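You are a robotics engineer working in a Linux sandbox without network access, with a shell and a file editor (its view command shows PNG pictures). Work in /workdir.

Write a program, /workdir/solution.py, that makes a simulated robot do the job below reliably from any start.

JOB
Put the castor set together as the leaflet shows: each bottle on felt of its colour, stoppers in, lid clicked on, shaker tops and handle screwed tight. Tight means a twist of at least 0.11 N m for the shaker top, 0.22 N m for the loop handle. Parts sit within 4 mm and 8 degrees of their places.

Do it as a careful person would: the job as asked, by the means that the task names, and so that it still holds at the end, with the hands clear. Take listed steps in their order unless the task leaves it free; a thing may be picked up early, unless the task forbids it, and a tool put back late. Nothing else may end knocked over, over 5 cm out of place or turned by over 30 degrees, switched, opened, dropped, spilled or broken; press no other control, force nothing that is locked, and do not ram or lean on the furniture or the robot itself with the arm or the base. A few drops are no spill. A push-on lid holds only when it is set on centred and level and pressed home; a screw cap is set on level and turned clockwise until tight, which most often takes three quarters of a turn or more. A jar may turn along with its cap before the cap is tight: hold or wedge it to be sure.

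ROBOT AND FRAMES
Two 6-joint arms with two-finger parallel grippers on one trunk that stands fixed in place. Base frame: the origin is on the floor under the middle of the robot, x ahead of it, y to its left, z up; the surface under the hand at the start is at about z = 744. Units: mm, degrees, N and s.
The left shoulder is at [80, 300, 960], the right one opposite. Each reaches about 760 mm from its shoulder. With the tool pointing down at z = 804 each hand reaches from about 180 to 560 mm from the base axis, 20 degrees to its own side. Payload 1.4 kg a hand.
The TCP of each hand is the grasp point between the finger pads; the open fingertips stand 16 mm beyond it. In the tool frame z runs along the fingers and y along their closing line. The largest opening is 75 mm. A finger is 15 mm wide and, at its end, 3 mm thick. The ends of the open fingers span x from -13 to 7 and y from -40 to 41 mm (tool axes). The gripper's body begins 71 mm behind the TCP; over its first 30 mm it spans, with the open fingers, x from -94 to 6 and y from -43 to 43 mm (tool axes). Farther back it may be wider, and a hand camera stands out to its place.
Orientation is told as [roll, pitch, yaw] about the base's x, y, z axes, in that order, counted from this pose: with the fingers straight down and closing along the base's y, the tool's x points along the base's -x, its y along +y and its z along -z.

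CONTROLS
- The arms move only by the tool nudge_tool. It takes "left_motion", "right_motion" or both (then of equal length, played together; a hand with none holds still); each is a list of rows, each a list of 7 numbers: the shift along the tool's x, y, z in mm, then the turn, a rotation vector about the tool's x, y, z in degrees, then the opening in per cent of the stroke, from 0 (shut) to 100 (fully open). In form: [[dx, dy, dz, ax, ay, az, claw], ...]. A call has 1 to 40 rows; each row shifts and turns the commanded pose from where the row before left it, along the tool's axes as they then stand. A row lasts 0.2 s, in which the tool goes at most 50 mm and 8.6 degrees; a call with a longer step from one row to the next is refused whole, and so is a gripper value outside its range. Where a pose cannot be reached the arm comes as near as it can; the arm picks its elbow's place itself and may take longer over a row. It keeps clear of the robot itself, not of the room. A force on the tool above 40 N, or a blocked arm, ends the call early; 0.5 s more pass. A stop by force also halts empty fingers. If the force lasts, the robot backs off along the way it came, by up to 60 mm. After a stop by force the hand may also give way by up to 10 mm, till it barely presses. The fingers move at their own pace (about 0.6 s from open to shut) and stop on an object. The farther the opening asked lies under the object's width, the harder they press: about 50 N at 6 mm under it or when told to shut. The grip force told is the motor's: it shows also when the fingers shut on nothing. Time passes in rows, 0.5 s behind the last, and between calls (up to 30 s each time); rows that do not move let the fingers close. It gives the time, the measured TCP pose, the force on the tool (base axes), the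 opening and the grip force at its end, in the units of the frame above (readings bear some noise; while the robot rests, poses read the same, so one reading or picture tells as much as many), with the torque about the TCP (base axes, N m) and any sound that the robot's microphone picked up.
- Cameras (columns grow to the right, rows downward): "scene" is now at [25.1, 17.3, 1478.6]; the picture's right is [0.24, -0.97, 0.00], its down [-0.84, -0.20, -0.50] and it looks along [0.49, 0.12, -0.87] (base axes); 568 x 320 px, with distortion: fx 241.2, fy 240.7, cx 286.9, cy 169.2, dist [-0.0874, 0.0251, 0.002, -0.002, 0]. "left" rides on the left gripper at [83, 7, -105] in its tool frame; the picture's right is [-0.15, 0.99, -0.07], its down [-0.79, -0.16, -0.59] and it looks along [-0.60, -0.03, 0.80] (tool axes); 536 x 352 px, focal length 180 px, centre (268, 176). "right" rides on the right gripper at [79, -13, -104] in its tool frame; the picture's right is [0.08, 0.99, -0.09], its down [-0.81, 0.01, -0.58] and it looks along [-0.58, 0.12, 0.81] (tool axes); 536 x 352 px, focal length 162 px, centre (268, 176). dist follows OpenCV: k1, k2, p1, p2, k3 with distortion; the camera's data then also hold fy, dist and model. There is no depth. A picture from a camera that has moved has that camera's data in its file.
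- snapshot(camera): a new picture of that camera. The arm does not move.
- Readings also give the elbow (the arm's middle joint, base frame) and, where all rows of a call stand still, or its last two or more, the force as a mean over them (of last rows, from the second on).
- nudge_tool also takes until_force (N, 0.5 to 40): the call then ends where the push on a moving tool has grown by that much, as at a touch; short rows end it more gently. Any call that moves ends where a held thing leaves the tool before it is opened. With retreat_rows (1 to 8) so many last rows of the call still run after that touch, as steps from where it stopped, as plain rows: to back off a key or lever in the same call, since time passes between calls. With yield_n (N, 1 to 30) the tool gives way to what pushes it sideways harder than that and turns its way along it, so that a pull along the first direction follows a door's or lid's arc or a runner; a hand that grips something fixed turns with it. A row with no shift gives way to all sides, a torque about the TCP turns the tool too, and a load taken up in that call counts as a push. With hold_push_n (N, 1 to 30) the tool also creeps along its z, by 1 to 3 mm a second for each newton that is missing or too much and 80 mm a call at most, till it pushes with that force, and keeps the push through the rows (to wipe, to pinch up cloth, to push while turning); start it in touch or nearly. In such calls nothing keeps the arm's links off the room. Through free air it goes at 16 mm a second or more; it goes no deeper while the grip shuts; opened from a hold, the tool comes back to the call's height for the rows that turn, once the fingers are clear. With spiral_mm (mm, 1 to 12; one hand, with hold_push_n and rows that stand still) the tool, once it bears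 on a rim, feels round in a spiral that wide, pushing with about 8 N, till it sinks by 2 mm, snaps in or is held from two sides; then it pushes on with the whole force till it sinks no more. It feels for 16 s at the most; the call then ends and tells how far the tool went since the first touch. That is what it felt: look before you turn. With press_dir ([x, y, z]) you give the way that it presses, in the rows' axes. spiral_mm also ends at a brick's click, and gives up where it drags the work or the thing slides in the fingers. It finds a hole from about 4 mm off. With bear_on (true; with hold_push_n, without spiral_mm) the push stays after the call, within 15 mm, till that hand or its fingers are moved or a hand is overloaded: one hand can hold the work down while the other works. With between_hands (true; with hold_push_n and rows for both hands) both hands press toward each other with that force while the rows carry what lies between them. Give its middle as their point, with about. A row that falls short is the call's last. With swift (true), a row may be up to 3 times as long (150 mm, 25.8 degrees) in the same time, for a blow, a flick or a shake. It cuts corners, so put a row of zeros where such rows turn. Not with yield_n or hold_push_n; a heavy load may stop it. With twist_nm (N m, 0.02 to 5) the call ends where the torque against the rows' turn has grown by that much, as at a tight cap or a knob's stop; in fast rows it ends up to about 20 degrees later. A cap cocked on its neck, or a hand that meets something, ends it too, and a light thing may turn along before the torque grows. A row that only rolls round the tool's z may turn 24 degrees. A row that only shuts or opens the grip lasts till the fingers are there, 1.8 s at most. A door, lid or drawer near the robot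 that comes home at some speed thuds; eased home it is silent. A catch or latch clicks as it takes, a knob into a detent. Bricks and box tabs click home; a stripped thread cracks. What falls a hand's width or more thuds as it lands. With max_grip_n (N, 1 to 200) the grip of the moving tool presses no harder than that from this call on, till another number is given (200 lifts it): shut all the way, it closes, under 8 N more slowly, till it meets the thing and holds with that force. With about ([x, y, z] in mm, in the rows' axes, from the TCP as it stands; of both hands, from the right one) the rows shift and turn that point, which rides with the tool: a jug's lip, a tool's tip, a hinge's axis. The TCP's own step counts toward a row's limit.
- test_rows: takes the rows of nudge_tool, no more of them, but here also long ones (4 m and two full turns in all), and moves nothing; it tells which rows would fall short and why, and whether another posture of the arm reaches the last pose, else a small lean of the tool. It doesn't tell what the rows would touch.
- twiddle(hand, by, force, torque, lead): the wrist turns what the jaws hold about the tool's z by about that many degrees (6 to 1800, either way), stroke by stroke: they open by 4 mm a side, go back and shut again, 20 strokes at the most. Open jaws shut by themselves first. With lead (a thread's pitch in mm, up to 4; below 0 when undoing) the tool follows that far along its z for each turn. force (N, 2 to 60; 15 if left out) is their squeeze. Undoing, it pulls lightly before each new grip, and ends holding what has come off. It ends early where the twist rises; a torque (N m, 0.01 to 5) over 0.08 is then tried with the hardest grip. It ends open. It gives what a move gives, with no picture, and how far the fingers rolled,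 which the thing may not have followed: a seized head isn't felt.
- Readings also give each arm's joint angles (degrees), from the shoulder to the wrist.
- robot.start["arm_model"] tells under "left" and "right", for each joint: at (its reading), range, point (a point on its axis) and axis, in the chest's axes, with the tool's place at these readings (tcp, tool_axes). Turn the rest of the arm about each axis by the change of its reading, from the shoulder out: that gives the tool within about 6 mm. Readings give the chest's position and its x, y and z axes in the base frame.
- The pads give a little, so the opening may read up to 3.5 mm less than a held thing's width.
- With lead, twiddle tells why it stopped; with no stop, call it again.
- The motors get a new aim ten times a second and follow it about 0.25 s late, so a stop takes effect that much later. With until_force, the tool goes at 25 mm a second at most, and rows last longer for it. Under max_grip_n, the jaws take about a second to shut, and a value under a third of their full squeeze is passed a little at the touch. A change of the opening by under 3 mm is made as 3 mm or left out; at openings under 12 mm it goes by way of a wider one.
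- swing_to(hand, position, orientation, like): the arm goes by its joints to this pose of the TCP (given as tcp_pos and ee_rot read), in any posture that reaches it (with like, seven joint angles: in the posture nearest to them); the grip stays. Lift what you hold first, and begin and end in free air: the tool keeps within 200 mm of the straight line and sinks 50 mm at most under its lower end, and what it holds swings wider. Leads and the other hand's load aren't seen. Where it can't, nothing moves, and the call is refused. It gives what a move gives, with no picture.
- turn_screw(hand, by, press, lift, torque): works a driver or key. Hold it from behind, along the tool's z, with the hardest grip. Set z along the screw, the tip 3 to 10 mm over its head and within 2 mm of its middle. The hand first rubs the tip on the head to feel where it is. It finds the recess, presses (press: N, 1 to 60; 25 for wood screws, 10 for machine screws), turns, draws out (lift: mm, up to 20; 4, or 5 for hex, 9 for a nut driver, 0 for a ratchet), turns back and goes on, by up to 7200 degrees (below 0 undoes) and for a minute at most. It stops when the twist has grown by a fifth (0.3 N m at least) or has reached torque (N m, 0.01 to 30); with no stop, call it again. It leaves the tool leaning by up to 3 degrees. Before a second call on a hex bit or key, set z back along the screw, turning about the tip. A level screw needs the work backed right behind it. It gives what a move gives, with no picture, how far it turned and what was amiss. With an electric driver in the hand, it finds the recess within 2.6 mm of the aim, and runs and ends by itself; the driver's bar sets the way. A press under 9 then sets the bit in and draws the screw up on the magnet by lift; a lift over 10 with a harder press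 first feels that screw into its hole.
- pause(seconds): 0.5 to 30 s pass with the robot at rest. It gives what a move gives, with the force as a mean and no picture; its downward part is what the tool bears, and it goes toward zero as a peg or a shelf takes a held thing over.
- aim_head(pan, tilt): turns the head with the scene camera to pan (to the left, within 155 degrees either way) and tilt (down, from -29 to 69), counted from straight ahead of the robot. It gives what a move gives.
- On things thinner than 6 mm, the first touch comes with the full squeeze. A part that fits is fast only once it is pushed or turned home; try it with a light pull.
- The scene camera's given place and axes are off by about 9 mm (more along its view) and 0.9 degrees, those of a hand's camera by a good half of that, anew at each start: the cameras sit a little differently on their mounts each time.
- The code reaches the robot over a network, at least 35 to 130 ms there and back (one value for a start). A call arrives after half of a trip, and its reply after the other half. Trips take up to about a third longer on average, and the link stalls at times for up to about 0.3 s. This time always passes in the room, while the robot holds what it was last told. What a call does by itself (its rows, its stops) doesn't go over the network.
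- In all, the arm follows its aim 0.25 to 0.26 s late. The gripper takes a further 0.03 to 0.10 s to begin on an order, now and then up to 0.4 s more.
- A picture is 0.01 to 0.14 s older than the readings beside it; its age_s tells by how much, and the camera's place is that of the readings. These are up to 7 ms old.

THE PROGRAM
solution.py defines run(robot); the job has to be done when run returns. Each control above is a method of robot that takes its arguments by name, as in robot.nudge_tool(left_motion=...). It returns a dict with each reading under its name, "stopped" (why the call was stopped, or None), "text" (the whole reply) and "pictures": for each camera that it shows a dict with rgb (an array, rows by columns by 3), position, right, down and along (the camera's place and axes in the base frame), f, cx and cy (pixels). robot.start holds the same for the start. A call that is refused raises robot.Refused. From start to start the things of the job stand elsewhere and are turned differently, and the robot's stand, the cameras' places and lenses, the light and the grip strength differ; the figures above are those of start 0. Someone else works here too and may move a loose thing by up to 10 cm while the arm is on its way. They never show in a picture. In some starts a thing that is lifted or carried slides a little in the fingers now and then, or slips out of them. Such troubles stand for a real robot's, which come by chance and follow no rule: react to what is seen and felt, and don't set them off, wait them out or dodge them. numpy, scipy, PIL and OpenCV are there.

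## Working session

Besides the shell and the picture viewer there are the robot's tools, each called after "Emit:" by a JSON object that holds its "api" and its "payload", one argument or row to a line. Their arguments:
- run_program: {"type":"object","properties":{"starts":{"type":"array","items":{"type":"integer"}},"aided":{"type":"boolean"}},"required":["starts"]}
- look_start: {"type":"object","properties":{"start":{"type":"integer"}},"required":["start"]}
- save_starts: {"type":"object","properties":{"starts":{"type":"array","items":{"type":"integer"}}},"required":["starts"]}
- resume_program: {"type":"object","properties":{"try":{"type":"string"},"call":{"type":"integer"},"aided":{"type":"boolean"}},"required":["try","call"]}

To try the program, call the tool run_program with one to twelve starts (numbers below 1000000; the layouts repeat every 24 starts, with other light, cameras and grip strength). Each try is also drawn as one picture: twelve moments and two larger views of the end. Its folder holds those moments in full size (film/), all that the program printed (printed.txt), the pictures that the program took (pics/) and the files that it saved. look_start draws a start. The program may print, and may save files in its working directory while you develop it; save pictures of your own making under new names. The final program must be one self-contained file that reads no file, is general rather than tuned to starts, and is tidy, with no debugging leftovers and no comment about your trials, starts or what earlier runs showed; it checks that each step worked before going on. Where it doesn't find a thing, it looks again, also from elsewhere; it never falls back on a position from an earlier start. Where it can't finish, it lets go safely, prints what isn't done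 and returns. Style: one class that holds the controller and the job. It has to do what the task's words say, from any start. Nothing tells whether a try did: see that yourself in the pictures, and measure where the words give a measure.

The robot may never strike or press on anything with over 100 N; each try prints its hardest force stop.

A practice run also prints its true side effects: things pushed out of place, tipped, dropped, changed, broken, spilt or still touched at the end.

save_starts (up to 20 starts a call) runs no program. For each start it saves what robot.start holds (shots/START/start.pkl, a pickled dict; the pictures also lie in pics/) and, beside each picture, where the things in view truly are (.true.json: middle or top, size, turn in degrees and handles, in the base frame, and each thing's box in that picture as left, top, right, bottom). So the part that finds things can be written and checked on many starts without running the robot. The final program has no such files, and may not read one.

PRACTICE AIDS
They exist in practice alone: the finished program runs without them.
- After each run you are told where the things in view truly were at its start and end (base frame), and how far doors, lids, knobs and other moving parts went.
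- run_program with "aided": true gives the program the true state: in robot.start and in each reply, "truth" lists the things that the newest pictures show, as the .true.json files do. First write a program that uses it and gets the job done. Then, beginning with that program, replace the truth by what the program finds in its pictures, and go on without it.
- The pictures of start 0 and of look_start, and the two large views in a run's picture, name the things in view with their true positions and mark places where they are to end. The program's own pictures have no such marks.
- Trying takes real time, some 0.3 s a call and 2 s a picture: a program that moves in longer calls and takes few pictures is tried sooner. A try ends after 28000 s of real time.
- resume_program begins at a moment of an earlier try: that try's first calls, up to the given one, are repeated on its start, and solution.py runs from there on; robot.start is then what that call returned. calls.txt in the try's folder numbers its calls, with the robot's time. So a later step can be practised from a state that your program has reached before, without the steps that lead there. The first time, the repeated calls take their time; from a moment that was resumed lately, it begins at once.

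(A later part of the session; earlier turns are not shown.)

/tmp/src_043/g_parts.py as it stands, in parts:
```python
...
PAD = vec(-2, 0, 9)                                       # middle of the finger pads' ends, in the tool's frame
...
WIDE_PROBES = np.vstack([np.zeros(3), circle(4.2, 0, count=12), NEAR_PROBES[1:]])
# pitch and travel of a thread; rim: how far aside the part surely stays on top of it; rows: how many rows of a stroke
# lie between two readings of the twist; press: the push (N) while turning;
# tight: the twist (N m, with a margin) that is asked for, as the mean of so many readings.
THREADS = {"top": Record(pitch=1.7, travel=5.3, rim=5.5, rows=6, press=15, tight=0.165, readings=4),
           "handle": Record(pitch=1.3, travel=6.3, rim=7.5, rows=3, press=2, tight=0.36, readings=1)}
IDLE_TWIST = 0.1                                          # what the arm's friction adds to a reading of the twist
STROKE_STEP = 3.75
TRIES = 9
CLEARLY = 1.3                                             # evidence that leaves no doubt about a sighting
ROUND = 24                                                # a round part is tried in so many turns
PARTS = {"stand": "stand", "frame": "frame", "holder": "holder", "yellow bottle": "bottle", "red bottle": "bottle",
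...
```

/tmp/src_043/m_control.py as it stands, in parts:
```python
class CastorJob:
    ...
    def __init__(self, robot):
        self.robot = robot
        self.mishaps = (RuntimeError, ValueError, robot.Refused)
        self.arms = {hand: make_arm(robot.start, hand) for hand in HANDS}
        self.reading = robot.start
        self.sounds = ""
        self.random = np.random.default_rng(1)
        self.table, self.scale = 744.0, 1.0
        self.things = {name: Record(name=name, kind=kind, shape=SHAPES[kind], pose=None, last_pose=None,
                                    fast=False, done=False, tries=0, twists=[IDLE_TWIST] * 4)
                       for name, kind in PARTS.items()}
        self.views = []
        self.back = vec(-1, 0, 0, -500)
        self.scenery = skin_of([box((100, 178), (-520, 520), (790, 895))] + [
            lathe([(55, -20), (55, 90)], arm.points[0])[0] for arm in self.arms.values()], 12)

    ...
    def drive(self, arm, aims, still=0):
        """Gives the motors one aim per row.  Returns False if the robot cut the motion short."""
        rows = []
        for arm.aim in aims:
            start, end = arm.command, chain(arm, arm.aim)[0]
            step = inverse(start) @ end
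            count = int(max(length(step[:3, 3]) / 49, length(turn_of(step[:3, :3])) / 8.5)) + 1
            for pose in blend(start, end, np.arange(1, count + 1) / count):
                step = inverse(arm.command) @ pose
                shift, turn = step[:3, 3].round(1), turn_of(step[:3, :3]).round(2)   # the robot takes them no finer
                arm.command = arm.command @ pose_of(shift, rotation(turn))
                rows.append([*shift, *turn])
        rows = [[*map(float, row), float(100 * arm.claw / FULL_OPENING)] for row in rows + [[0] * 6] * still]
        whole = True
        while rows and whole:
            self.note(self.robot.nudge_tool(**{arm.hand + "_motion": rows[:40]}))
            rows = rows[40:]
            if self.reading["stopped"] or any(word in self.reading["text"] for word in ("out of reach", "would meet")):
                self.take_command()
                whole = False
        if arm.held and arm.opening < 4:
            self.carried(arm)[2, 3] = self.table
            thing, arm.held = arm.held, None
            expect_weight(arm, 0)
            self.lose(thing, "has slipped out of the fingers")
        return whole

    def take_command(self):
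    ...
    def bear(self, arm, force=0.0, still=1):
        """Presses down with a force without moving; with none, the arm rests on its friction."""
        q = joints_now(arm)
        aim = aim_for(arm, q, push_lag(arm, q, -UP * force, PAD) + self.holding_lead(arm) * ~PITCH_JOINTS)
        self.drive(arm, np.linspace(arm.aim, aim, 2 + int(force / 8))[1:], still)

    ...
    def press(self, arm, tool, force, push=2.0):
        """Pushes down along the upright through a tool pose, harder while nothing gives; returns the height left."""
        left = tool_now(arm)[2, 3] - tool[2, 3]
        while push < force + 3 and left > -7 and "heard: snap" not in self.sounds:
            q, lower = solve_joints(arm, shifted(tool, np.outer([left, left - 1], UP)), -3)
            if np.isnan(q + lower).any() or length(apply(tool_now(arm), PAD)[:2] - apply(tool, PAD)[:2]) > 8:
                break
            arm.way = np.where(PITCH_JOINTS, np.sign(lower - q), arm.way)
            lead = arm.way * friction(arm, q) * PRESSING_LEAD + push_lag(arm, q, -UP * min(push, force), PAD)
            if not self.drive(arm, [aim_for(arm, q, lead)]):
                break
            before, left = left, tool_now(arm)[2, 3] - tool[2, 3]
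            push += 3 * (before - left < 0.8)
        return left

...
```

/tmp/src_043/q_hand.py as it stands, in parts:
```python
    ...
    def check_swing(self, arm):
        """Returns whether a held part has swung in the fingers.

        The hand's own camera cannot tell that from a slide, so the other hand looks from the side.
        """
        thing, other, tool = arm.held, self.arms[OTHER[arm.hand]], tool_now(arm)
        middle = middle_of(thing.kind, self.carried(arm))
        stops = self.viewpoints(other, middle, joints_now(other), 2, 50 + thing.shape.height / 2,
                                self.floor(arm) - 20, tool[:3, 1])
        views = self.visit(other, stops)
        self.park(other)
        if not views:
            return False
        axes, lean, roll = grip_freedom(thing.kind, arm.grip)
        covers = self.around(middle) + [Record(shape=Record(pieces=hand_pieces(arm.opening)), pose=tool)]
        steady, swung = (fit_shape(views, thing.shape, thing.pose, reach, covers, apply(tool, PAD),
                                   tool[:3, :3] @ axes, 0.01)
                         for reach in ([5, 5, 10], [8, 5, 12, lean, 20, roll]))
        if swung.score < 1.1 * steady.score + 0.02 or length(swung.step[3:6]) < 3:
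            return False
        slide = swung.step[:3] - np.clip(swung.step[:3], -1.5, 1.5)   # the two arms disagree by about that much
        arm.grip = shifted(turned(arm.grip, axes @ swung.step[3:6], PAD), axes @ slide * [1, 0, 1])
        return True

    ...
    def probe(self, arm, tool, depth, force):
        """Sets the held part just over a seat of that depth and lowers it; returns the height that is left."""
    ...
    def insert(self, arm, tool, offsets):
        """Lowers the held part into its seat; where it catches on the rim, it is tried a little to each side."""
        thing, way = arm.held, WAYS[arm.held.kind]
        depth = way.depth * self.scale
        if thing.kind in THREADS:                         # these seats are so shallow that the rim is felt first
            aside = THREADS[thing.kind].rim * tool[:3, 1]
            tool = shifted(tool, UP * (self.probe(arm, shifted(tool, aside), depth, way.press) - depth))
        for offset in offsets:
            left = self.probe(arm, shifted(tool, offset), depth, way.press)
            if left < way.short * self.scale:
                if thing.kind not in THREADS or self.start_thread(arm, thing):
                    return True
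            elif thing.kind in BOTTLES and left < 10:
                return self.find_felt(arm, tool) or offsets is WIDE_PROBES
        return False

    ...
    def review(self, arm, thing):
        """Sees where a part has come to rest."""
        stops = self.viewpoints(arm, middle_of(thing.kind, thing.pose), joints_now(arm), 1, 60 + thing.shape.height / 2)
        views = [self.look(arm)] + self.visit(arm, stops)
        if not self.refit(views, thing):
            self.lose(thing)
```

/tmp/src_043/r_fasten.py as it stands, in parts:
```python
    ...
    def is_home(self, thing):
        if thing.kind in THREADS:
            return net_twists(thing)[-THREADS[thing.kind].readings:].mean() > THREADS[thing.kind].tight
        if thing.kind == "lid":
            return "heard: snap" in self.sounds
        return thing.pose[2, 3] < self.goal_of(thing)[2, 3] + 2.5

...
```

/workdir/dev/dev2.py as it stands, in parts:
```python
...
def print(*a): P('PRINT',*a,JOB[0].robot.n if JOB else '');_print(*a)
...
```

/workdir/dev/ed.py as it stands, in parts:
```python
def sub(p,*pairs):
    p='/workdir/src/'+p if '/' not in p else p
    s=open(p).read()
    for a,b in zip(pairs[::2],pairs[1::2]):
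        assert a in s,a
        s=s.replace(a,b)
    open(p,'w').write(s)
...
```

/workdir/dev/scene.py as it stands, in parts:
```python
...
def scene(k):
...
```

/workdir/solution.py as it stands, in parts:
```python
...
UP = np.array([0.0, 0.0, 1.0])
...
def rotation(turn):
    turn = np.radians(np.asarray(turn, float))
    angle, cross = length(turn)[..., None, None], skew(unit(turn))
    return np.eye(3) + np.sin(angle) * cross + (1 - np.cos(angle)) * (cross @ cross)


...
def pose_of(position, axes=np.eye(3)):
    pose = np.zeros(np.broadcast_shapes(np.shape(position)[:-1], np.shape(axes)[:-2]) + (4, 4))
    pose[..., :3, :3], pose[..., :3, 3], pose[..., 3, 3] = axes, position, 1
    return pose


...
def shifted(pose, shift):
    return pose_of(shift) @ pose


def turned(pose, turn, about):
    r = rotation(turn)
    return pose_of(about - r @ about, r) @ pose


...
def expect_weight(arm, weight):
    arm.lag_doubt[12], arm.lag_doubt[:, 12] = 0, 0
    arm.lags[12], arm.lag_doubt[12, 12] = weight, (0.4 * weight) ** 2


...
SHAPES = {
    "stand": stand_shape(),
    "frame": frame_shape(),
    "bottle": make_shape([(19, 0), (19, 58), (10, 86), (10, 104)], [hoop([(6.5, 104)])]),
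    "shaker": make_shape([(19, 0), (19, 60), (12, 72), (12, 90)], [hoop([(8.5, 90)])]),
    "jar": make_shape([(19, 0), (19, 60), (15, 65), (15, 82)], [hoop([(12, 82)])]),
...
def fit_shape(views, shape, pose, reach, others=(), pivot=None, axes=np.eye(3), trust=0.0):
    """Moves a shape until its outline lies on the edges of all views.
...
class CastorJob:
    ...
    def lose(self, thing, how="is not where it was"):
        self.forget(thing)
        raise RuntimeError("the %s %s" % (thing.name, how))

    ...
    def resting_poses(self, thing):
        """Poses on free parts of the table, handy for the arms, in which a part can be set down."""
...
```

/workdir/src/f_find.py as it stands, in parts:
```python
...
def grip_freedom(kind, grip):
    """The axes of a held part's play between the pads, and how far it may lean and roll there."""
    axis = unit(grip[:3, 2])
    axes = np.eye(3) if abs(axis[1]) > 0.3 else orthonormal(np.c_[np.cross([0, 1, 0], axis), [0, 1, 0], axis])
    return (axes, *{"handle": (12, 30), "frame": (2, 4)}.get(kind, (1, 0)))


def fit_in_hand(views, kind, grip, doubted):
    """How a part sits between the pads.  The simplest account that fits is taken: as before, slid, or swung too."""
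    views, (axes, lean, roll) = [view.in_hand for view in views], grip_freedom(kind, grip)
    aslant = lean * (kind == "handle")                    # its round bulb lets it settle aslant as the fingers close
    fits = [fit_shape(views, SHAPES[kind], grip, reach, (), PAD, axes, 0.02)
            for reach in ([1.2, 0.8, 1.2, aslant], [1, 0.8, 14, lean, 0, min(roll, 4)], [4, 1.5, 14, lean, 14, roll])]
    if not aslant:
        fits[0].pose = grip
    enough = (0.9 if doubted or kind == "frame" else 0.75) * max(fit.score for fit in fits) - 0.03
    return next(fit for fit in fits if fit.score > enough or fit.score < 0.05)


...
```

```bash
cd /workdir/dev && python3 - <<'E'
from ed import *
sub('g_parts.py','''# pitch and travel of a thread; rim: how far aside the part surely stays on top of it; rows: how many rows of a stroke
# lie between two readings of the twist; press: the push (N) while turning;
# tight: the twist (N m, with a margin) that is asked for, as the mean of so many readings.
THREADS = {"top": Record(pitch=1.7, travel=5.3, rim=5.5, rows=6, press=15, tight=0.165, readings=4),
           "handle": Record(pitch=1.3, travel=6.3, rim=7.5, rows=3, press=2, tight=0.36, readings=1)}
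''','''RIMS = {"stopper": 7.5, "top": 5.5, "handle": 7.5}        # how far aside a part surely stays on the rim of its seat
# pitch and travel of a thread; rows: how many rows of a stroke lie between two readings of the twist;
# press: the push (N) while turning;
# tight: the twist (N m, with a margin) that is asked for, as the mean of so many readings.
THREADS = {"top": Record(pitch=1.7, travel=5.3, rows=6, press=15, tight=0.165, readings=4),
           "handle": Record(pitch=1.3, travel=6.3, rows=3, press=2, tight=0.36, readings=1)}
''')
sub('q_hand.py','''        if thing.kind in THREADS:                         # these seats are so shallow that the rim is felt first
            aside = THREADS[thing.kind].rim * tool[:3, 1]
            tool = shifted(tool, UP * (self.probe(arm, shifted(tool, aside), depth, way.press) - depth))
''','''        if thing.kind in RIMS:                            # touch tells the rim's height better than the pictures do
            aside = RIMS[thing.kind] * tool[:3, 1]
            tool = shifted(tool, UP * (self.probe(arm, shifted(tool, aside), depth, min(way.press, 5)) - depth))
''','''        axes, lean, roll = grip_freedom(thing.kind, arm.grip)
''','''        axes, slide, lean, roll = grip_freedom(thing.kind, arm.grip)
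''','''for reach in ([5, 5, 10], [8, 5, 12, lean, 20, roll]))''','''for reach in ([5, 5, min(slide, 10)], [8, 5, min(slide, 12), lean, 20, roll]))''',
'''        slide = swung.step[:3] - np.clip(swung.step[:3], -1.5, 1.5)   # the two arms disagree by about that much
        arm.grip = shifted(turned(arm.grip, axes @ swung.step[3:6], PAD), axes @ slide * [1, 0, 1])
''','''        shift = swung.step[:3] - np.clip(swung.step[:3], -1.5, 1.5)   # the two arms disagree by about that much
        arm.grip = shifted(turned(arm.grip, axes @ swung.step[3:6], PAD), axes @ shift * [1, 0, 1])
''','''        """Sees where a part has come to rest."""
''','''        """Sees where a part has come to rest."""
        if "heard: thud" in self.sounds:
            self.sounds = ""
            self.lose(thing, "may have fallen")
''')
sub('f_find.py','''    """The axes of a held part's play between the pads, and how far it may lean and roll there."""''','''    """The axes of a held part's play between the pads, and how far it may slide, lean and roll there."""''',
'''    return (axes, *{"handle": (12, 30), "frame": (2, 4)}.get(kind, (1, 0)))''','''    return (axes, *{"handle": (14, 12, 30), "frame": (14, 2, 4), "stopper": (6, 1, 0)}.get(kind, (14, 1, 0)))''',
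'''views, (axes, lean, roll) =''','''views, (axes, slide, lean, roll) =''',
'''    fits = [fit_shape(views, SHAPES[kind], grip, reach, (), PAD, axes, 0.02)
            for reach in ([1.2, 0.8, 1.2, aslant], [1, 0.8, 14, lean, 0, min(roll, 4)], [4, 1.5, 14, lean, 14, roll])]
''','''    reaches = [1.2, 0.8, 1.2, aslant], [1, 0.8, slide, lean, 0, min(roll, 4)], [4, 1.5, slide, lean, 14, roll]
    fits = [fit_shape(views, SHAPES[kind], grip, reach, (), PAD, axes, 0.02) for reach in reaches]
''')
sub('m_control.py','''        self.views = []
''','''        self.views, self.leaflet, self.ground = [], None, None
''')
E
cd .. && ./mk.sh && awk 'length>120' solution.py; grep -n "\.rim\b" solution.py; cd dev; export OPENBLAS_NUM_THREADS=1; cat smoke.py | head -30; timeout 60 python3 - <<'E'
from scene import *
s=scene(3);print(len(s.ground),[p[:2,3].round() for p in s.resting_poses(s.things['red bottle'])])
print(grip_freedom('stopper',pose_of([0,0,30],rotation([180,0,0]))))
E
```

```text
2181 solution.py
from scene import *
import lib
os.makedirs('/tmp/sm',exist_ok=True);os.chdir('/tmp/sm');open('log.txt','w')
exec(open('/workdir/dev/harness.py').read()+open('/workdir/dev/dev2.py').read()+open(f'/workdir/dev/full.py').read(),lib.__dict__)
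k=int(sys.argv[1]);D=lib.Dev;R=np.random.default_rng(k);pl=float(sys.argv[2])
def survey(s):
    r=s.robot;s.__dict__.update(scene(k).__dict__);s.robot=r;s.mishaps=(RuntimeError,)
    for a in s.arms.values(): s.tour(a,2,s.table_spots(30),[])
D.survey=survey;D.take_stock=lambda s:0
lib.fit_shape=lambda v,sh,pose,*a,**k:Record(pose=pose,step=np.zeros(7),score=.5,count=100)
lib.support=lambda *a:.5 if R.uniform()>pl else .01
def hook(n,f): o=getattr(D,n);setattr(D,n,lambda *a,**k:f(o,*a,**k))
def grasp(o,s,arm,t,T,w,*a): s.robot.r.width[arm.hand]=w;return o(s,arm,t,T,w,*a)
c=itertools.count()
def probe(o,s,arm,T,d,F): o(s,arm,T,d,F);s.sounds+='heard: snap'*(R.uniform()>.5);return d*(next(c)%2==0) if arm.held.kind in THREADS else 0
def press(o,s,a,T,F,*k): r=o(s,a,T,F,*k);s.sounds+='heard: snap'*(F>25);return r
hook('grasp',grasp);hook('probe',probe);hook('press',press);hook('start_thread',lambda o,*a:o(*a) or True);hook('stroke',lambda o,s,a,t,u:(o(s,a,t,u),t.twists.extend([.6]*4*int(R.uniform()>.5))))
t0=time.time();F=Fake(k);lib.main(F);print('real',time.time()-t0,'sim',F.t,'calls',F.n)
22641 [array([285., -10.]), array([345.,  35.]), array([390.,  50.]), array([ 465., -175.])]
(array([[-1.,  0.,  0.],
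       [ 0.,  1.,  0.],
       [ 0.,  0., -1.]]), 6, 1, 0)
```

```bash
cd /workdir/dev && python3 - <<'E'
from ed import *
sub('q_hand.py','''        if "heard: thud" in self.sounds:
            self.sounds = ""
            self.lose(thing, "may have fallen")
''','''        if THUD in self.sounds:
            self.lose(thing, "has fallen")
''','''        """Sees where a part has come to rest."""''','''        """Sees where a part that was let go has come to rest."""''','''        expect_weight(arm, 0)
        self.bear(arm, still=0)
''','''        expect_weight(arm, 0)
        self.sounds = self.sounds.replace(THUD, "")
        self.bear(arm, still=0)
''')
sub('g_parts.py','''TRIES = 9
''','''TRIES = 9
SNAP, THUD = "heard: snap", "heard: thud"
''')
sub('m_control.py','"heard: snap" not in','SNAP not in')
sub('r_fasten.py','"heard: snap" in','SNAP in')
sub('/workdir/dev/smoke.py','if arm.held.kind in THREADS else 0','if arm.held.kind in RIMS else 0')
E
cd .. && ./mk.sh && diff /tmp/solution_043.py solution.py
```

```text
2182 solution.py
566c566,567
< TABLE_DEPTH = 450.0                                       # how far the table reaches in front of the leaflet
---
> TABLE_DEPTH = 450.0                                       # how far the table may reach in front of the leaflet
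> TABLE_MARGIN = 20.0                                       # how far it surely reaches beyond the things on it
953c954
<     """The axes of a held part's play between the pads, and how far it may lean and roll there."""
---
>     """The axes of a held part's play between the pads, and how far it may slide, lean and roll there."""
956c957
<     return (axes, *{"handle": (12, 30), "frame": (2, 4)}.get(kind, (1, 0)))
---
>     return (axes, *{"handle": (14, 12, 30), "frame": (14, 2, 4), "stopper": (6, 1, 0)}.get(kind, (14, 1, 0)))
961c962
<     views, (axes, lean, roll) = [view.in_hand for view in views], grip_freedom(kind, grip)
---
>     views, (axes, slide, lean, roll) = [view.in_hand for view in views], grip_freedom(kind, grip)
963,964c964,965
<     fits = [fit_shape(views, SHAPES[kind], grip, reach, (), PAD, axes, 0.02)
<             for reach in ([1.2, 0.8, 1.2, aslant], [1, 0.8, 14, lean, 0, min(roll, 4)], [4, 1.5, 14, lean, 14, roll])]
---
>     reaches = [1.2, 0.8, 1.2, aslant], [1, 0.8, slide, lean, 0, min(roll, 4)], [4, 1.5, slide, lean, 14, roll]
>     fits = [fit_shape(views, SHAPES[kind], grip, reach, (), PAD, axes, 0.02) for reach in reaches]
980a982,987
> def gaps_to(spots, body):
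>     """How far spots lie outside the ground plan of a body, which is given by points."""
>     sides = ConvexHull(body[:, :2], qhull_options="QJ").equations
>     return (spots[:, :2] @ sides[:, :2].T + sides[:, 2]).max(1)
> 
> 
982,985c989,990
<     """Those spots that lie at least a gap outside the ground plan of each of the bodies."""
<     for points in bodies:
<         sides = ConvexHull(points[:, :2], qhull_options="QJ").equations
<         spots = spots[(spots[:, :2] @ sides[:, :2].T + sides[:, 2]).max(1) > gap]
---
>     for body in bodies:
>         spots = spots[gaps_to(spots, body) > gap]
1012,1013c1017,1019
< # pitch and travel of a thread; rim: how far aside the part surely stays on top of it; rows: how many rows of a stroke
< # lie between two readings of the twist; press: the push (N) while turning;
---
> RIMS = {"stopper": 7.5, "top": 5.5, "handle": 7.5}        # how far aside a part surely stays on the rim of its seat
> # pitch and travel of a thread; rows: how many rows of a stroke lie between two readings of the twist;
> # press: the push (N) while turning;
1015,1016c1021,1022
< THREADS = {"top": Record(pitch=1.7, travel=5.3, rim=5.5, rows=6, press=15, tight=0.165, readings=4),
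<            "handle": Record(pitch=1.3, travel=6.3, rim=7.5, rows=3, press=2, tight=0.36, readings=1)}
---
> THREADS = {"top": Record(pitch=1.7, travel=5.3, rows=6, press=15, tight=0.165, readings=4),
>            "handle": Record(pitch=1.3, travel=6.3, rows=3, press=2, tight=0.36, readings=1)}
1019a1026
> SNAP, THUD = "heard: snap", "heard: thud"
1131c1138
<         self.views = []
---
>         self.views, self.leaflet, self.ground = [], None, None
1250c1257
<         while push < force + 3 and left > -7 and "heard: snap" not in self.sounds:
---
>         while push < force + 3 and left > -7 and SNAP not in self.sounds:
1447a1455
>         self.mark_ground()
1488c1496,1497
<     def table_spots(self, step, edge=0.0):
---
>     def table_spots(self, step):
>         """A grid over all that may be table."""
1491c1500,1505
<         return free_spots(spots[(ahead > edge - 70) & (ahead < TABLE_DEPTH - edge)], [self.leaflet], edge + 5)
---
>         return free_spots(spots[(ahead > -70) & (ahead < TABLE_DEPTH)], [self.leaflet], 5)
> 
>     def mark_ground(self):
>         """Notes the points between which there surely is table, as something stands on each of them."""
>         points = np.vstack([self.leaflet, *map(skin_now, self.known())])
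>         self.ground = points[points[:, 2] < self.table + 30]
1674c1688,1689
<         spots = free_spots(self.table_spots(15, size), map(skin_now, self.known(thing)), size + 20)
---
>         spots = free_spots(self.table_spots(15), [self.leaflet, *map(skin_now, self.known(thing))], size + 20)
>         spots = spots[gaps_to(spots, self.ground) < TABLE_MARGIN - size]
1838c1853
<         axes, lean, roll = grip_freedom(thing.kind, arm.grip)
---
>         axes, slide, lean, roll = grip_freedom(thing.kind, arm.grip)
1842c1857
<                          for reach in ([5, 5, 10], [8, 5, 12, lean, 20, roll]))
---
>                          for reach in ([5, 5, min(slide, 10)], [8, 5, min(slide, 12), lean, 20, roll]))
1845,1846c1860,1861
<         slide = swung.step[:3] - np.clip(swung.step[:3], -1.5, 1.5)   # the two arms disagree by about that much
<         arm.grip = shifted(turned(arm.grip, axes @ swung.step[3:6], PAD), axes @ slide * [1, 0, 1])
---
>         shift = swung.step[:3] - np.clip(swung.step[:3], -1.5, 1.5)   # the two arms disagree by about that much
>         arm.grip = shifted(turned(arm.grip, axes @ swung.step[3:6], PAD), axes @ shift * [1, 0, 1])
1900,1902c1915,1917
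<         if thing.kind in THREADS:                         # these seats are so shallow that the rim is felt first
<             aside = THREADS[thing.kind].rim * tool[:3, 1]
<             tool = shifted(tool, UP * (self.probe(arm, shifted(tool, aside), depth, way.press) - depth))
---
>         if thing.kind in RIMS:                            # touch tells the rim's height better than the pictures do
>             aside = RIMS[thing.kind] * tool[:3, 1]
>             tool = shifted(tool, UP * (self.probe(arm, shifted(tool, aside), depth, min(way.press, 5)) - depth))
1933a1949
>         self.sounds = self.sounds.replace(THUD, "")
1986c2002,2004
<         """Sees where a part has come to rest."""
---
>         """Sees where a part that was let go has come to rest."""
>         if THUD in self.sounds:
>             self.lose(thing, "has fallen")
2059c2077
<             return "heard: snap" in self.sounds
---
>             return SNAP in self.sounds
```

Emit:
{"api": "run_program", "payload": {
  "starts": [171,190]
}}

```text
start 171: the program ran to its end; ended at 2972 s after 1377 calls; force stops 0; side effects: none; picture: runs/049_start171/film.png
truly, at the start (base frame, mm): castor stand middle [509.0, 167.0, 781.0], turned -101.0 degrees; bottle frame middle [390.0, -85.0, 752.0], turned 139.0 degrees; red vinegar bottle middle [379.0, 275.0, 793.0], turned -110.0 degrees; yellow oil bottle middle [637.0, 454.0, 793.0], turned -109.0 degrees; green pepper shaker middle [394.0, 355.0, 785.0], turned -13.0 degrees; white salt shaker middle [424.0, 423.0, 785.0], turned 150.0 degrees; blue mustard jar middle [445.0, 306.0, 781.0], turned 27.0 degrees; glass stopper middle [330.0, 96.0, 760.0], turned 165.0 degrees; glass stopper middle [278.0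, 63.0, 760.0], turned 62.0 degrees; shaker top middle [543.0, 341.0, 749.0], turned -11.0 degrees; shaker top middle [657.0, 260.0, 749.0], turned 102.0 degrees; mustard lid middle [559.0, 590.0, 754.0], turned -172.0 degrees; loop handle middle [617.0, -33.0, 750.0], turned -156.0 degrees; stopper holder middle [554.0, -85.0, 752.0], turned -99.0 degrees
truly, at the end (base frame, mm): castor stand middle [509.0, 167.0, 781.0], turned -101.0 degrees; bottle frame middle [508.0, 173.0, 801.0], turned -173.0 degrees; red vinegar bottle middle [562.0, 192.0, 810.0], turned -127.0 degrees; yellow oil bottle middle [549.0, 123.0, 810.0], turned -142.0 degrees; green pepper shaker middle [479.0, 115.0, 802.0], turned -113.0 degrees; white salt shaker middle [502.0, 225.0, 802.0], turned 85.0 degrees; blue mustard jar middle [450.0, 179.0, 798.0], turned 9.0 degrees; glass stopper middle [563.0, 191.0, 873.0], turned -168.0 degrees; glass stopper middle [549.0, 124.0, 873.0], turned 119.0 degrees; shaker top middle [502.0, 225.0, 853.0], turned 61.0 degrees; shaker top middle [479.0, 115.0, 853.0], turned 153.0 degrees; mustard lid middle [450.0, 179.0, 849.0], turned 140.0 degrees; loop handle middle [509.0, 167.0, 891.0], turned 109.0 degrees
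Trying again: the frame is not where it was.
Trying again: the handle is not where it was.
Trying again: the handle is not where it was.
Trying again: the hand does not get to the handle.
The castor set is assembled.

start 190: the program ran to its end; ended at 3294 s after 1641 calls; force stops 0; side effects: none; picture: runs/049_start190/film.png
truly, at the start (base frame, mm): castor stand middle [484.0, 196.0, 782.0], turned -8.0 degrees; bottle frame middle [427.0, -120.0, 752.0], turned 54.0 degrees; red vinegar bottle middle [335.0, 288.0, 793.0], turned -141.0 degrees; yellow oil bottle middle [312.0, 195.0, 793.0], turned -21.0 degrees; green pepper shaker middle [415.0, 471.0, 785.0], turned -63.0 degrees; white salt shaker middle [523.0, 519.0, 785.0], turned -104.0 degrees; blue mustard jar middle [489.0, 428.0, 781.0], turned 173.0 degrees; glass stopper middle [638.0, -43.0, 761.0], turned 86.0 degrees; glass stopper middle [541.0, -14.0, 774.0], turned -15.0 degrees; shaker top middle [304.0, 85.0, 750.0], turned 68.0 degrees; shaker top middle [325.0, 412.0, 750.0], turned 111.0 degrees; mustard lid middle [340.0, 22.0, 755.0], turned 121.0 degrees; loop handle middle [608.0, 34.0, 753.0], turned 170.0 degrees; stopper holder middle [603.0, -85.0, 752.0], turned -60.0 degrees
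truly, at the end (base frame, mm): castor stand middle [484.0, 196.0, 782.0], turned -9.0 degrees; bottle frame middle [489.0, 193.0, 801.0], turned 63.0 degrees; red vinegar bottle middle [457.0, 247.0, 810.0], turned -154.0 degrees; yellow oil bottle middle [526.0, 237.0, 810.0], turned 12.0 degrees; green pepper shaker middle [537.0, 170.0, 802.0], turned -179.0 degrees; white salt shaker middle [426.0, 187.0, 802.0], turned 172.0 degrees; blue mustard jar middle [475.0, 138.0, 798.0], turned 143.0 degrees; glass stopper middle [525.0, 237.0, 873.0], turned 105.0 degrees; glass stopper middle [457.0, 247.0, 873.0], turned 13.0 degrees; shaker top middle [537.0, 170.0, 852.0], turned 141.0 degrees; shaker top middle [426.0, 187.0, 852.0], turned 122.0 degrees; mustard lid middle [475.0, 138.0, 849.0], turned 149.0 degrees; loop handle middle [484.0, 196.0, 890.0], turned -13.0 degrees
Trying again: the stopper 1 does not go into its seat.
Trying again: the stopper 1 is not where it was.
Trying again: the handle is not where it was.
The castor set is assembled.
```

```bash
cd /workdir && cp solution.py dev/solution_049.py.bak && rm -rf /tmp/src_049 && cp -r src /tmp/src_049
ls runs/049_start171 runs/049_start171/pics | head -20; ls runs/049_start171/pics | wc -l; sed -n '1,3p' runs/049_start171/calls.txt | cut -c1-200; cat dev/chk.py dev/mp.py dev/res.py dev/full.py
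```

```text
runs/049_start171:
calls.txt
film
film.png
pics
printed.txt
solution.py

runs/049_start171/pics:
000_left.json
000_left.png
000_right.json
000_right.png
000_scene.json
000_scene.png
004_left.json
004_left.png
007_left.json
007_left.png
009_left.json
468
1 5.1 s nudge_tool
2 9.1 s nudge_tool
3 9.3 s snapshot
import numpy as np,sys
for line in sys.stdin:
    v=np.array(line.split(),float);k,st,yaw=int(v[0]),v[1:4],v[4];P=v[5:].reshape(-1,3);red,yel,gre,whi,blu=P[:5];caps=P[5:10];h=P[10]
    s=np.mean([np.hypot(*(b-st)[:2]) for b in P[:5]])/55;o=[]
    for i,(b,dz) in enumerate(((yel,59),(red,59),(whi,46.8),(blu,47.3),(gre,46.8))):
        a=np.radians(yaw+54+72*i);c=caps[np.argmin([np.hypot(*(c-b)[:2]) for c in caps])]
        o.append('%s %.1f %.1f/%+.1f'%('yrwbg'[i],np.hypot(*((b-st)[:2]-55*s*np.array([np.cos(a),np.sin(a)]))),np.hypot(*(c-b)[:2]),c[2]-b[2]-dz*s))
    print(k,'s%.2f'%s,' | '.join(o),'| h %.1f/%+.1f'%(np.hypot(*(h-st)[:2]),h[2]-st[2]-102*s))
import sys,glob,cv2,numpy as np
run,cols,k=sys.argv[1],int(sys.argv[2]),float(sys.argv[3]);ims=[]
for n in sys.argv[4:]:
    f=glob.glob(f'/workdir/runs/{run}/pics/{n}_*.png')[0];im=cv2.resize(cv2.imread(f)[::-1,::-1],None,fx=k,fy=k,interpolation=cv2.INTER_AREA)
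    cv2.putText(im,f.split('/')[-1][:-4],(4,14),0,.5,(0,255,255),1);ims.append(im)
while len(ims)%cols: ims.append(ims[0]*0)
cv2.imwrite('/workdir/v.png',np.vstack([np.hstack(ims[i:i+cols]) for i in range(0,len(ims),cols)]))
def main(robot):
    s=restore(Dev,robot,'036_start1','c973');s.assemble()
    if not s.undone(): s.check_set();s.assemble()
    s.withdraw()
def main(robot): Dev(Tap(robot)).run()
```

View /workdir/runs/049_start171/film.png

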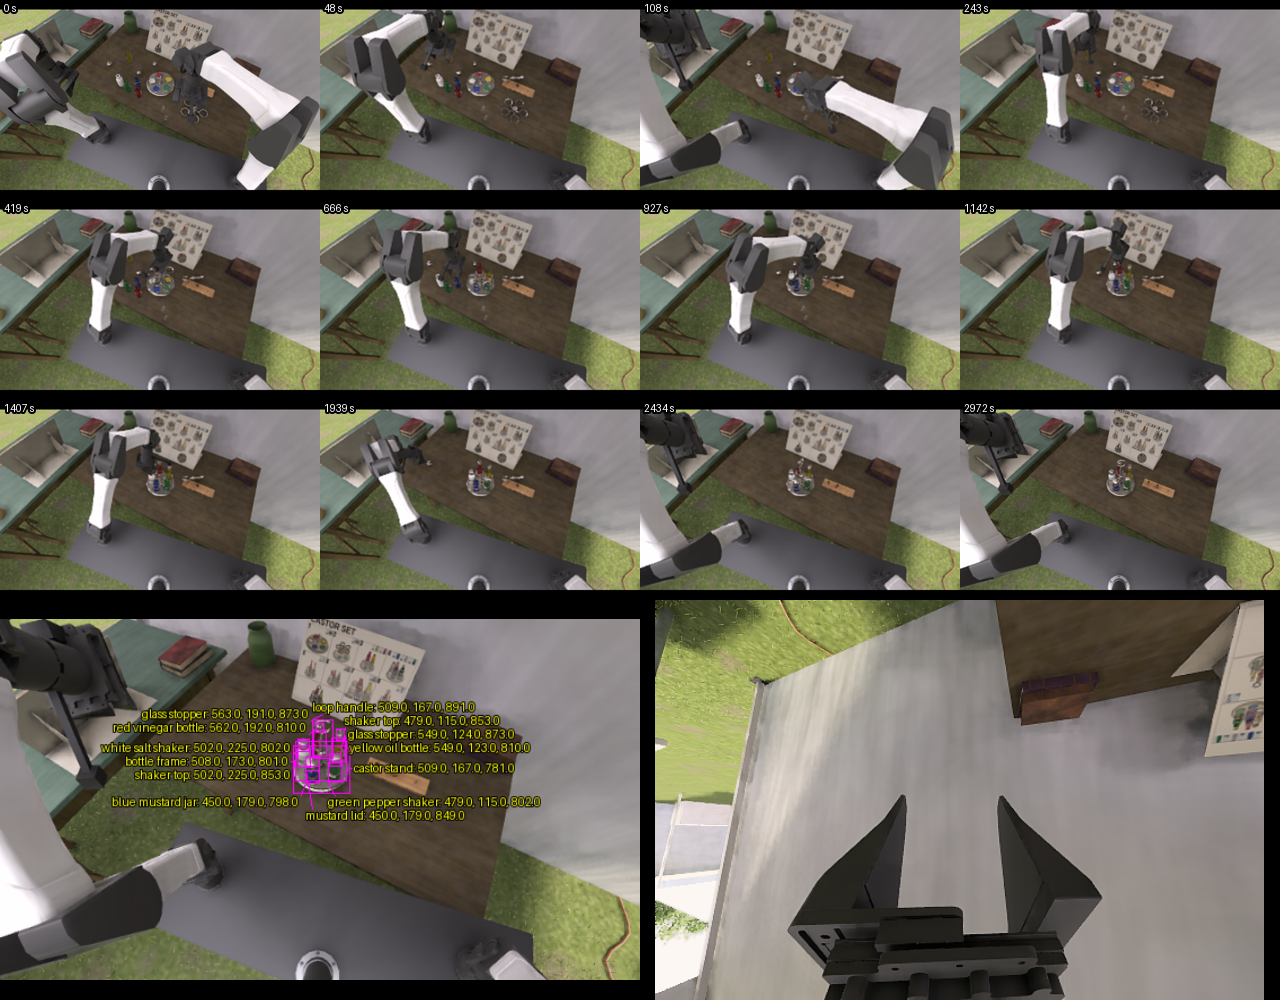

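```bash
cd /workdir && ls runs/049_start171/pics/*.png | sed 's/.*\///;s/.png//' | sort -n | awk -F_ '$1>1000' | tr '\n' ' '; echo; ls runs/049_start171/film; awk '$1>1000 && NR>1 && $2-p>14{print} {p=$2}' runs/049_start171/calls.txt | tr '\n' ';'; echo; ls runs/049_start190/pics/*.png | sed 's/.*\///;s/.png//' | sort -n | awk -F_ '$1>380' | tr '\n' ' '
```

```text
1001_left 1003_right 1005_right 1024_left 1026_left 1030_right 1032_right 1034_right 1036_right 1038_right 1040_right 1042_right 1044_right 1046_right 1048_right 1050_right 1052_right 1054_right 1056_right 1058_right 1060_right 1063_right 1065_right 1067_right 1077_right 1079_right 1081_right 1083_right 1085_right 1087_right 1089_right 1091_right 1097_right 1108_right 1110_right 1114_left 1116_left 1118_left 1126_left 1129_left 1131_left 1133_left 1135_right 1137_right 1165_left 1167_left 1439_left 1441_left 1443_left 1445_left 1447_left 
00_0s.png
01_48s.png
02_108s.png
03_243s.png
04_419s.png
05_666s.png
06_927s.png
07_1142s.png
08_1407s.png
09_1939s.png
10_2434s.png
11_2972s.png
1020 2235.5 s nudge_tool;1045 2307.4 s nudge_tool;
398_left 400_left 402_left 404_left 406_left 413_left 415_left 417_left 419_left 421_right 423_right 444_left 446_left 448_left 450_left 452_left 461_left 463_left 465_left 467_left 469_right 471_right 561_left 563_left 565_left 567_right 569_right 788_left 792_left 794_left 797_right 799_right 801_right 803_right 805_right 808_left 810_left 812_left 819_left 821_left 823_left 825_left 827_right 829_right 861_left 864_left 866_left 868_left 870_left 876_left 878_left 880_left 882_left 884_right 886_right 924_left 926_left 928_left 931_left 933_left 939_left 941_left 943_left 945_left 948_right 950_right 973_left 975_left 1073_left 1076_left 1078_left 1084_left 1087_left 1089_left 1091_left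 1093_right 1095_right 1119_left 1121_left 1246_left 1250_left 1252_left 1261_left 1263_left 1265_left 1267_left 1269_right 1271_right 1291_left 1293_left 1297_right 1299_right 1301_right 1307_right 1320_right 1322_right 1324_right 1326_right 1328_right 1330_right 1332_right 1334_right 1336_right 1338_right 1344_right 1347_right 1349_right 1351_right 1354_left 1356_left 1385_right 1387_right 1706_left 1708_left 1711_left 1713_left 1715_left 
```

```bash
cd /workdir && python3 dev/mp.py 049_start171 5 0.62 1030 1032 1034 1036 1038 1044 1046 1050 1054 1060 1063 1067 1077 1079 1085 1091 1097 1108 1110 1118
```

```text
(no output)
```

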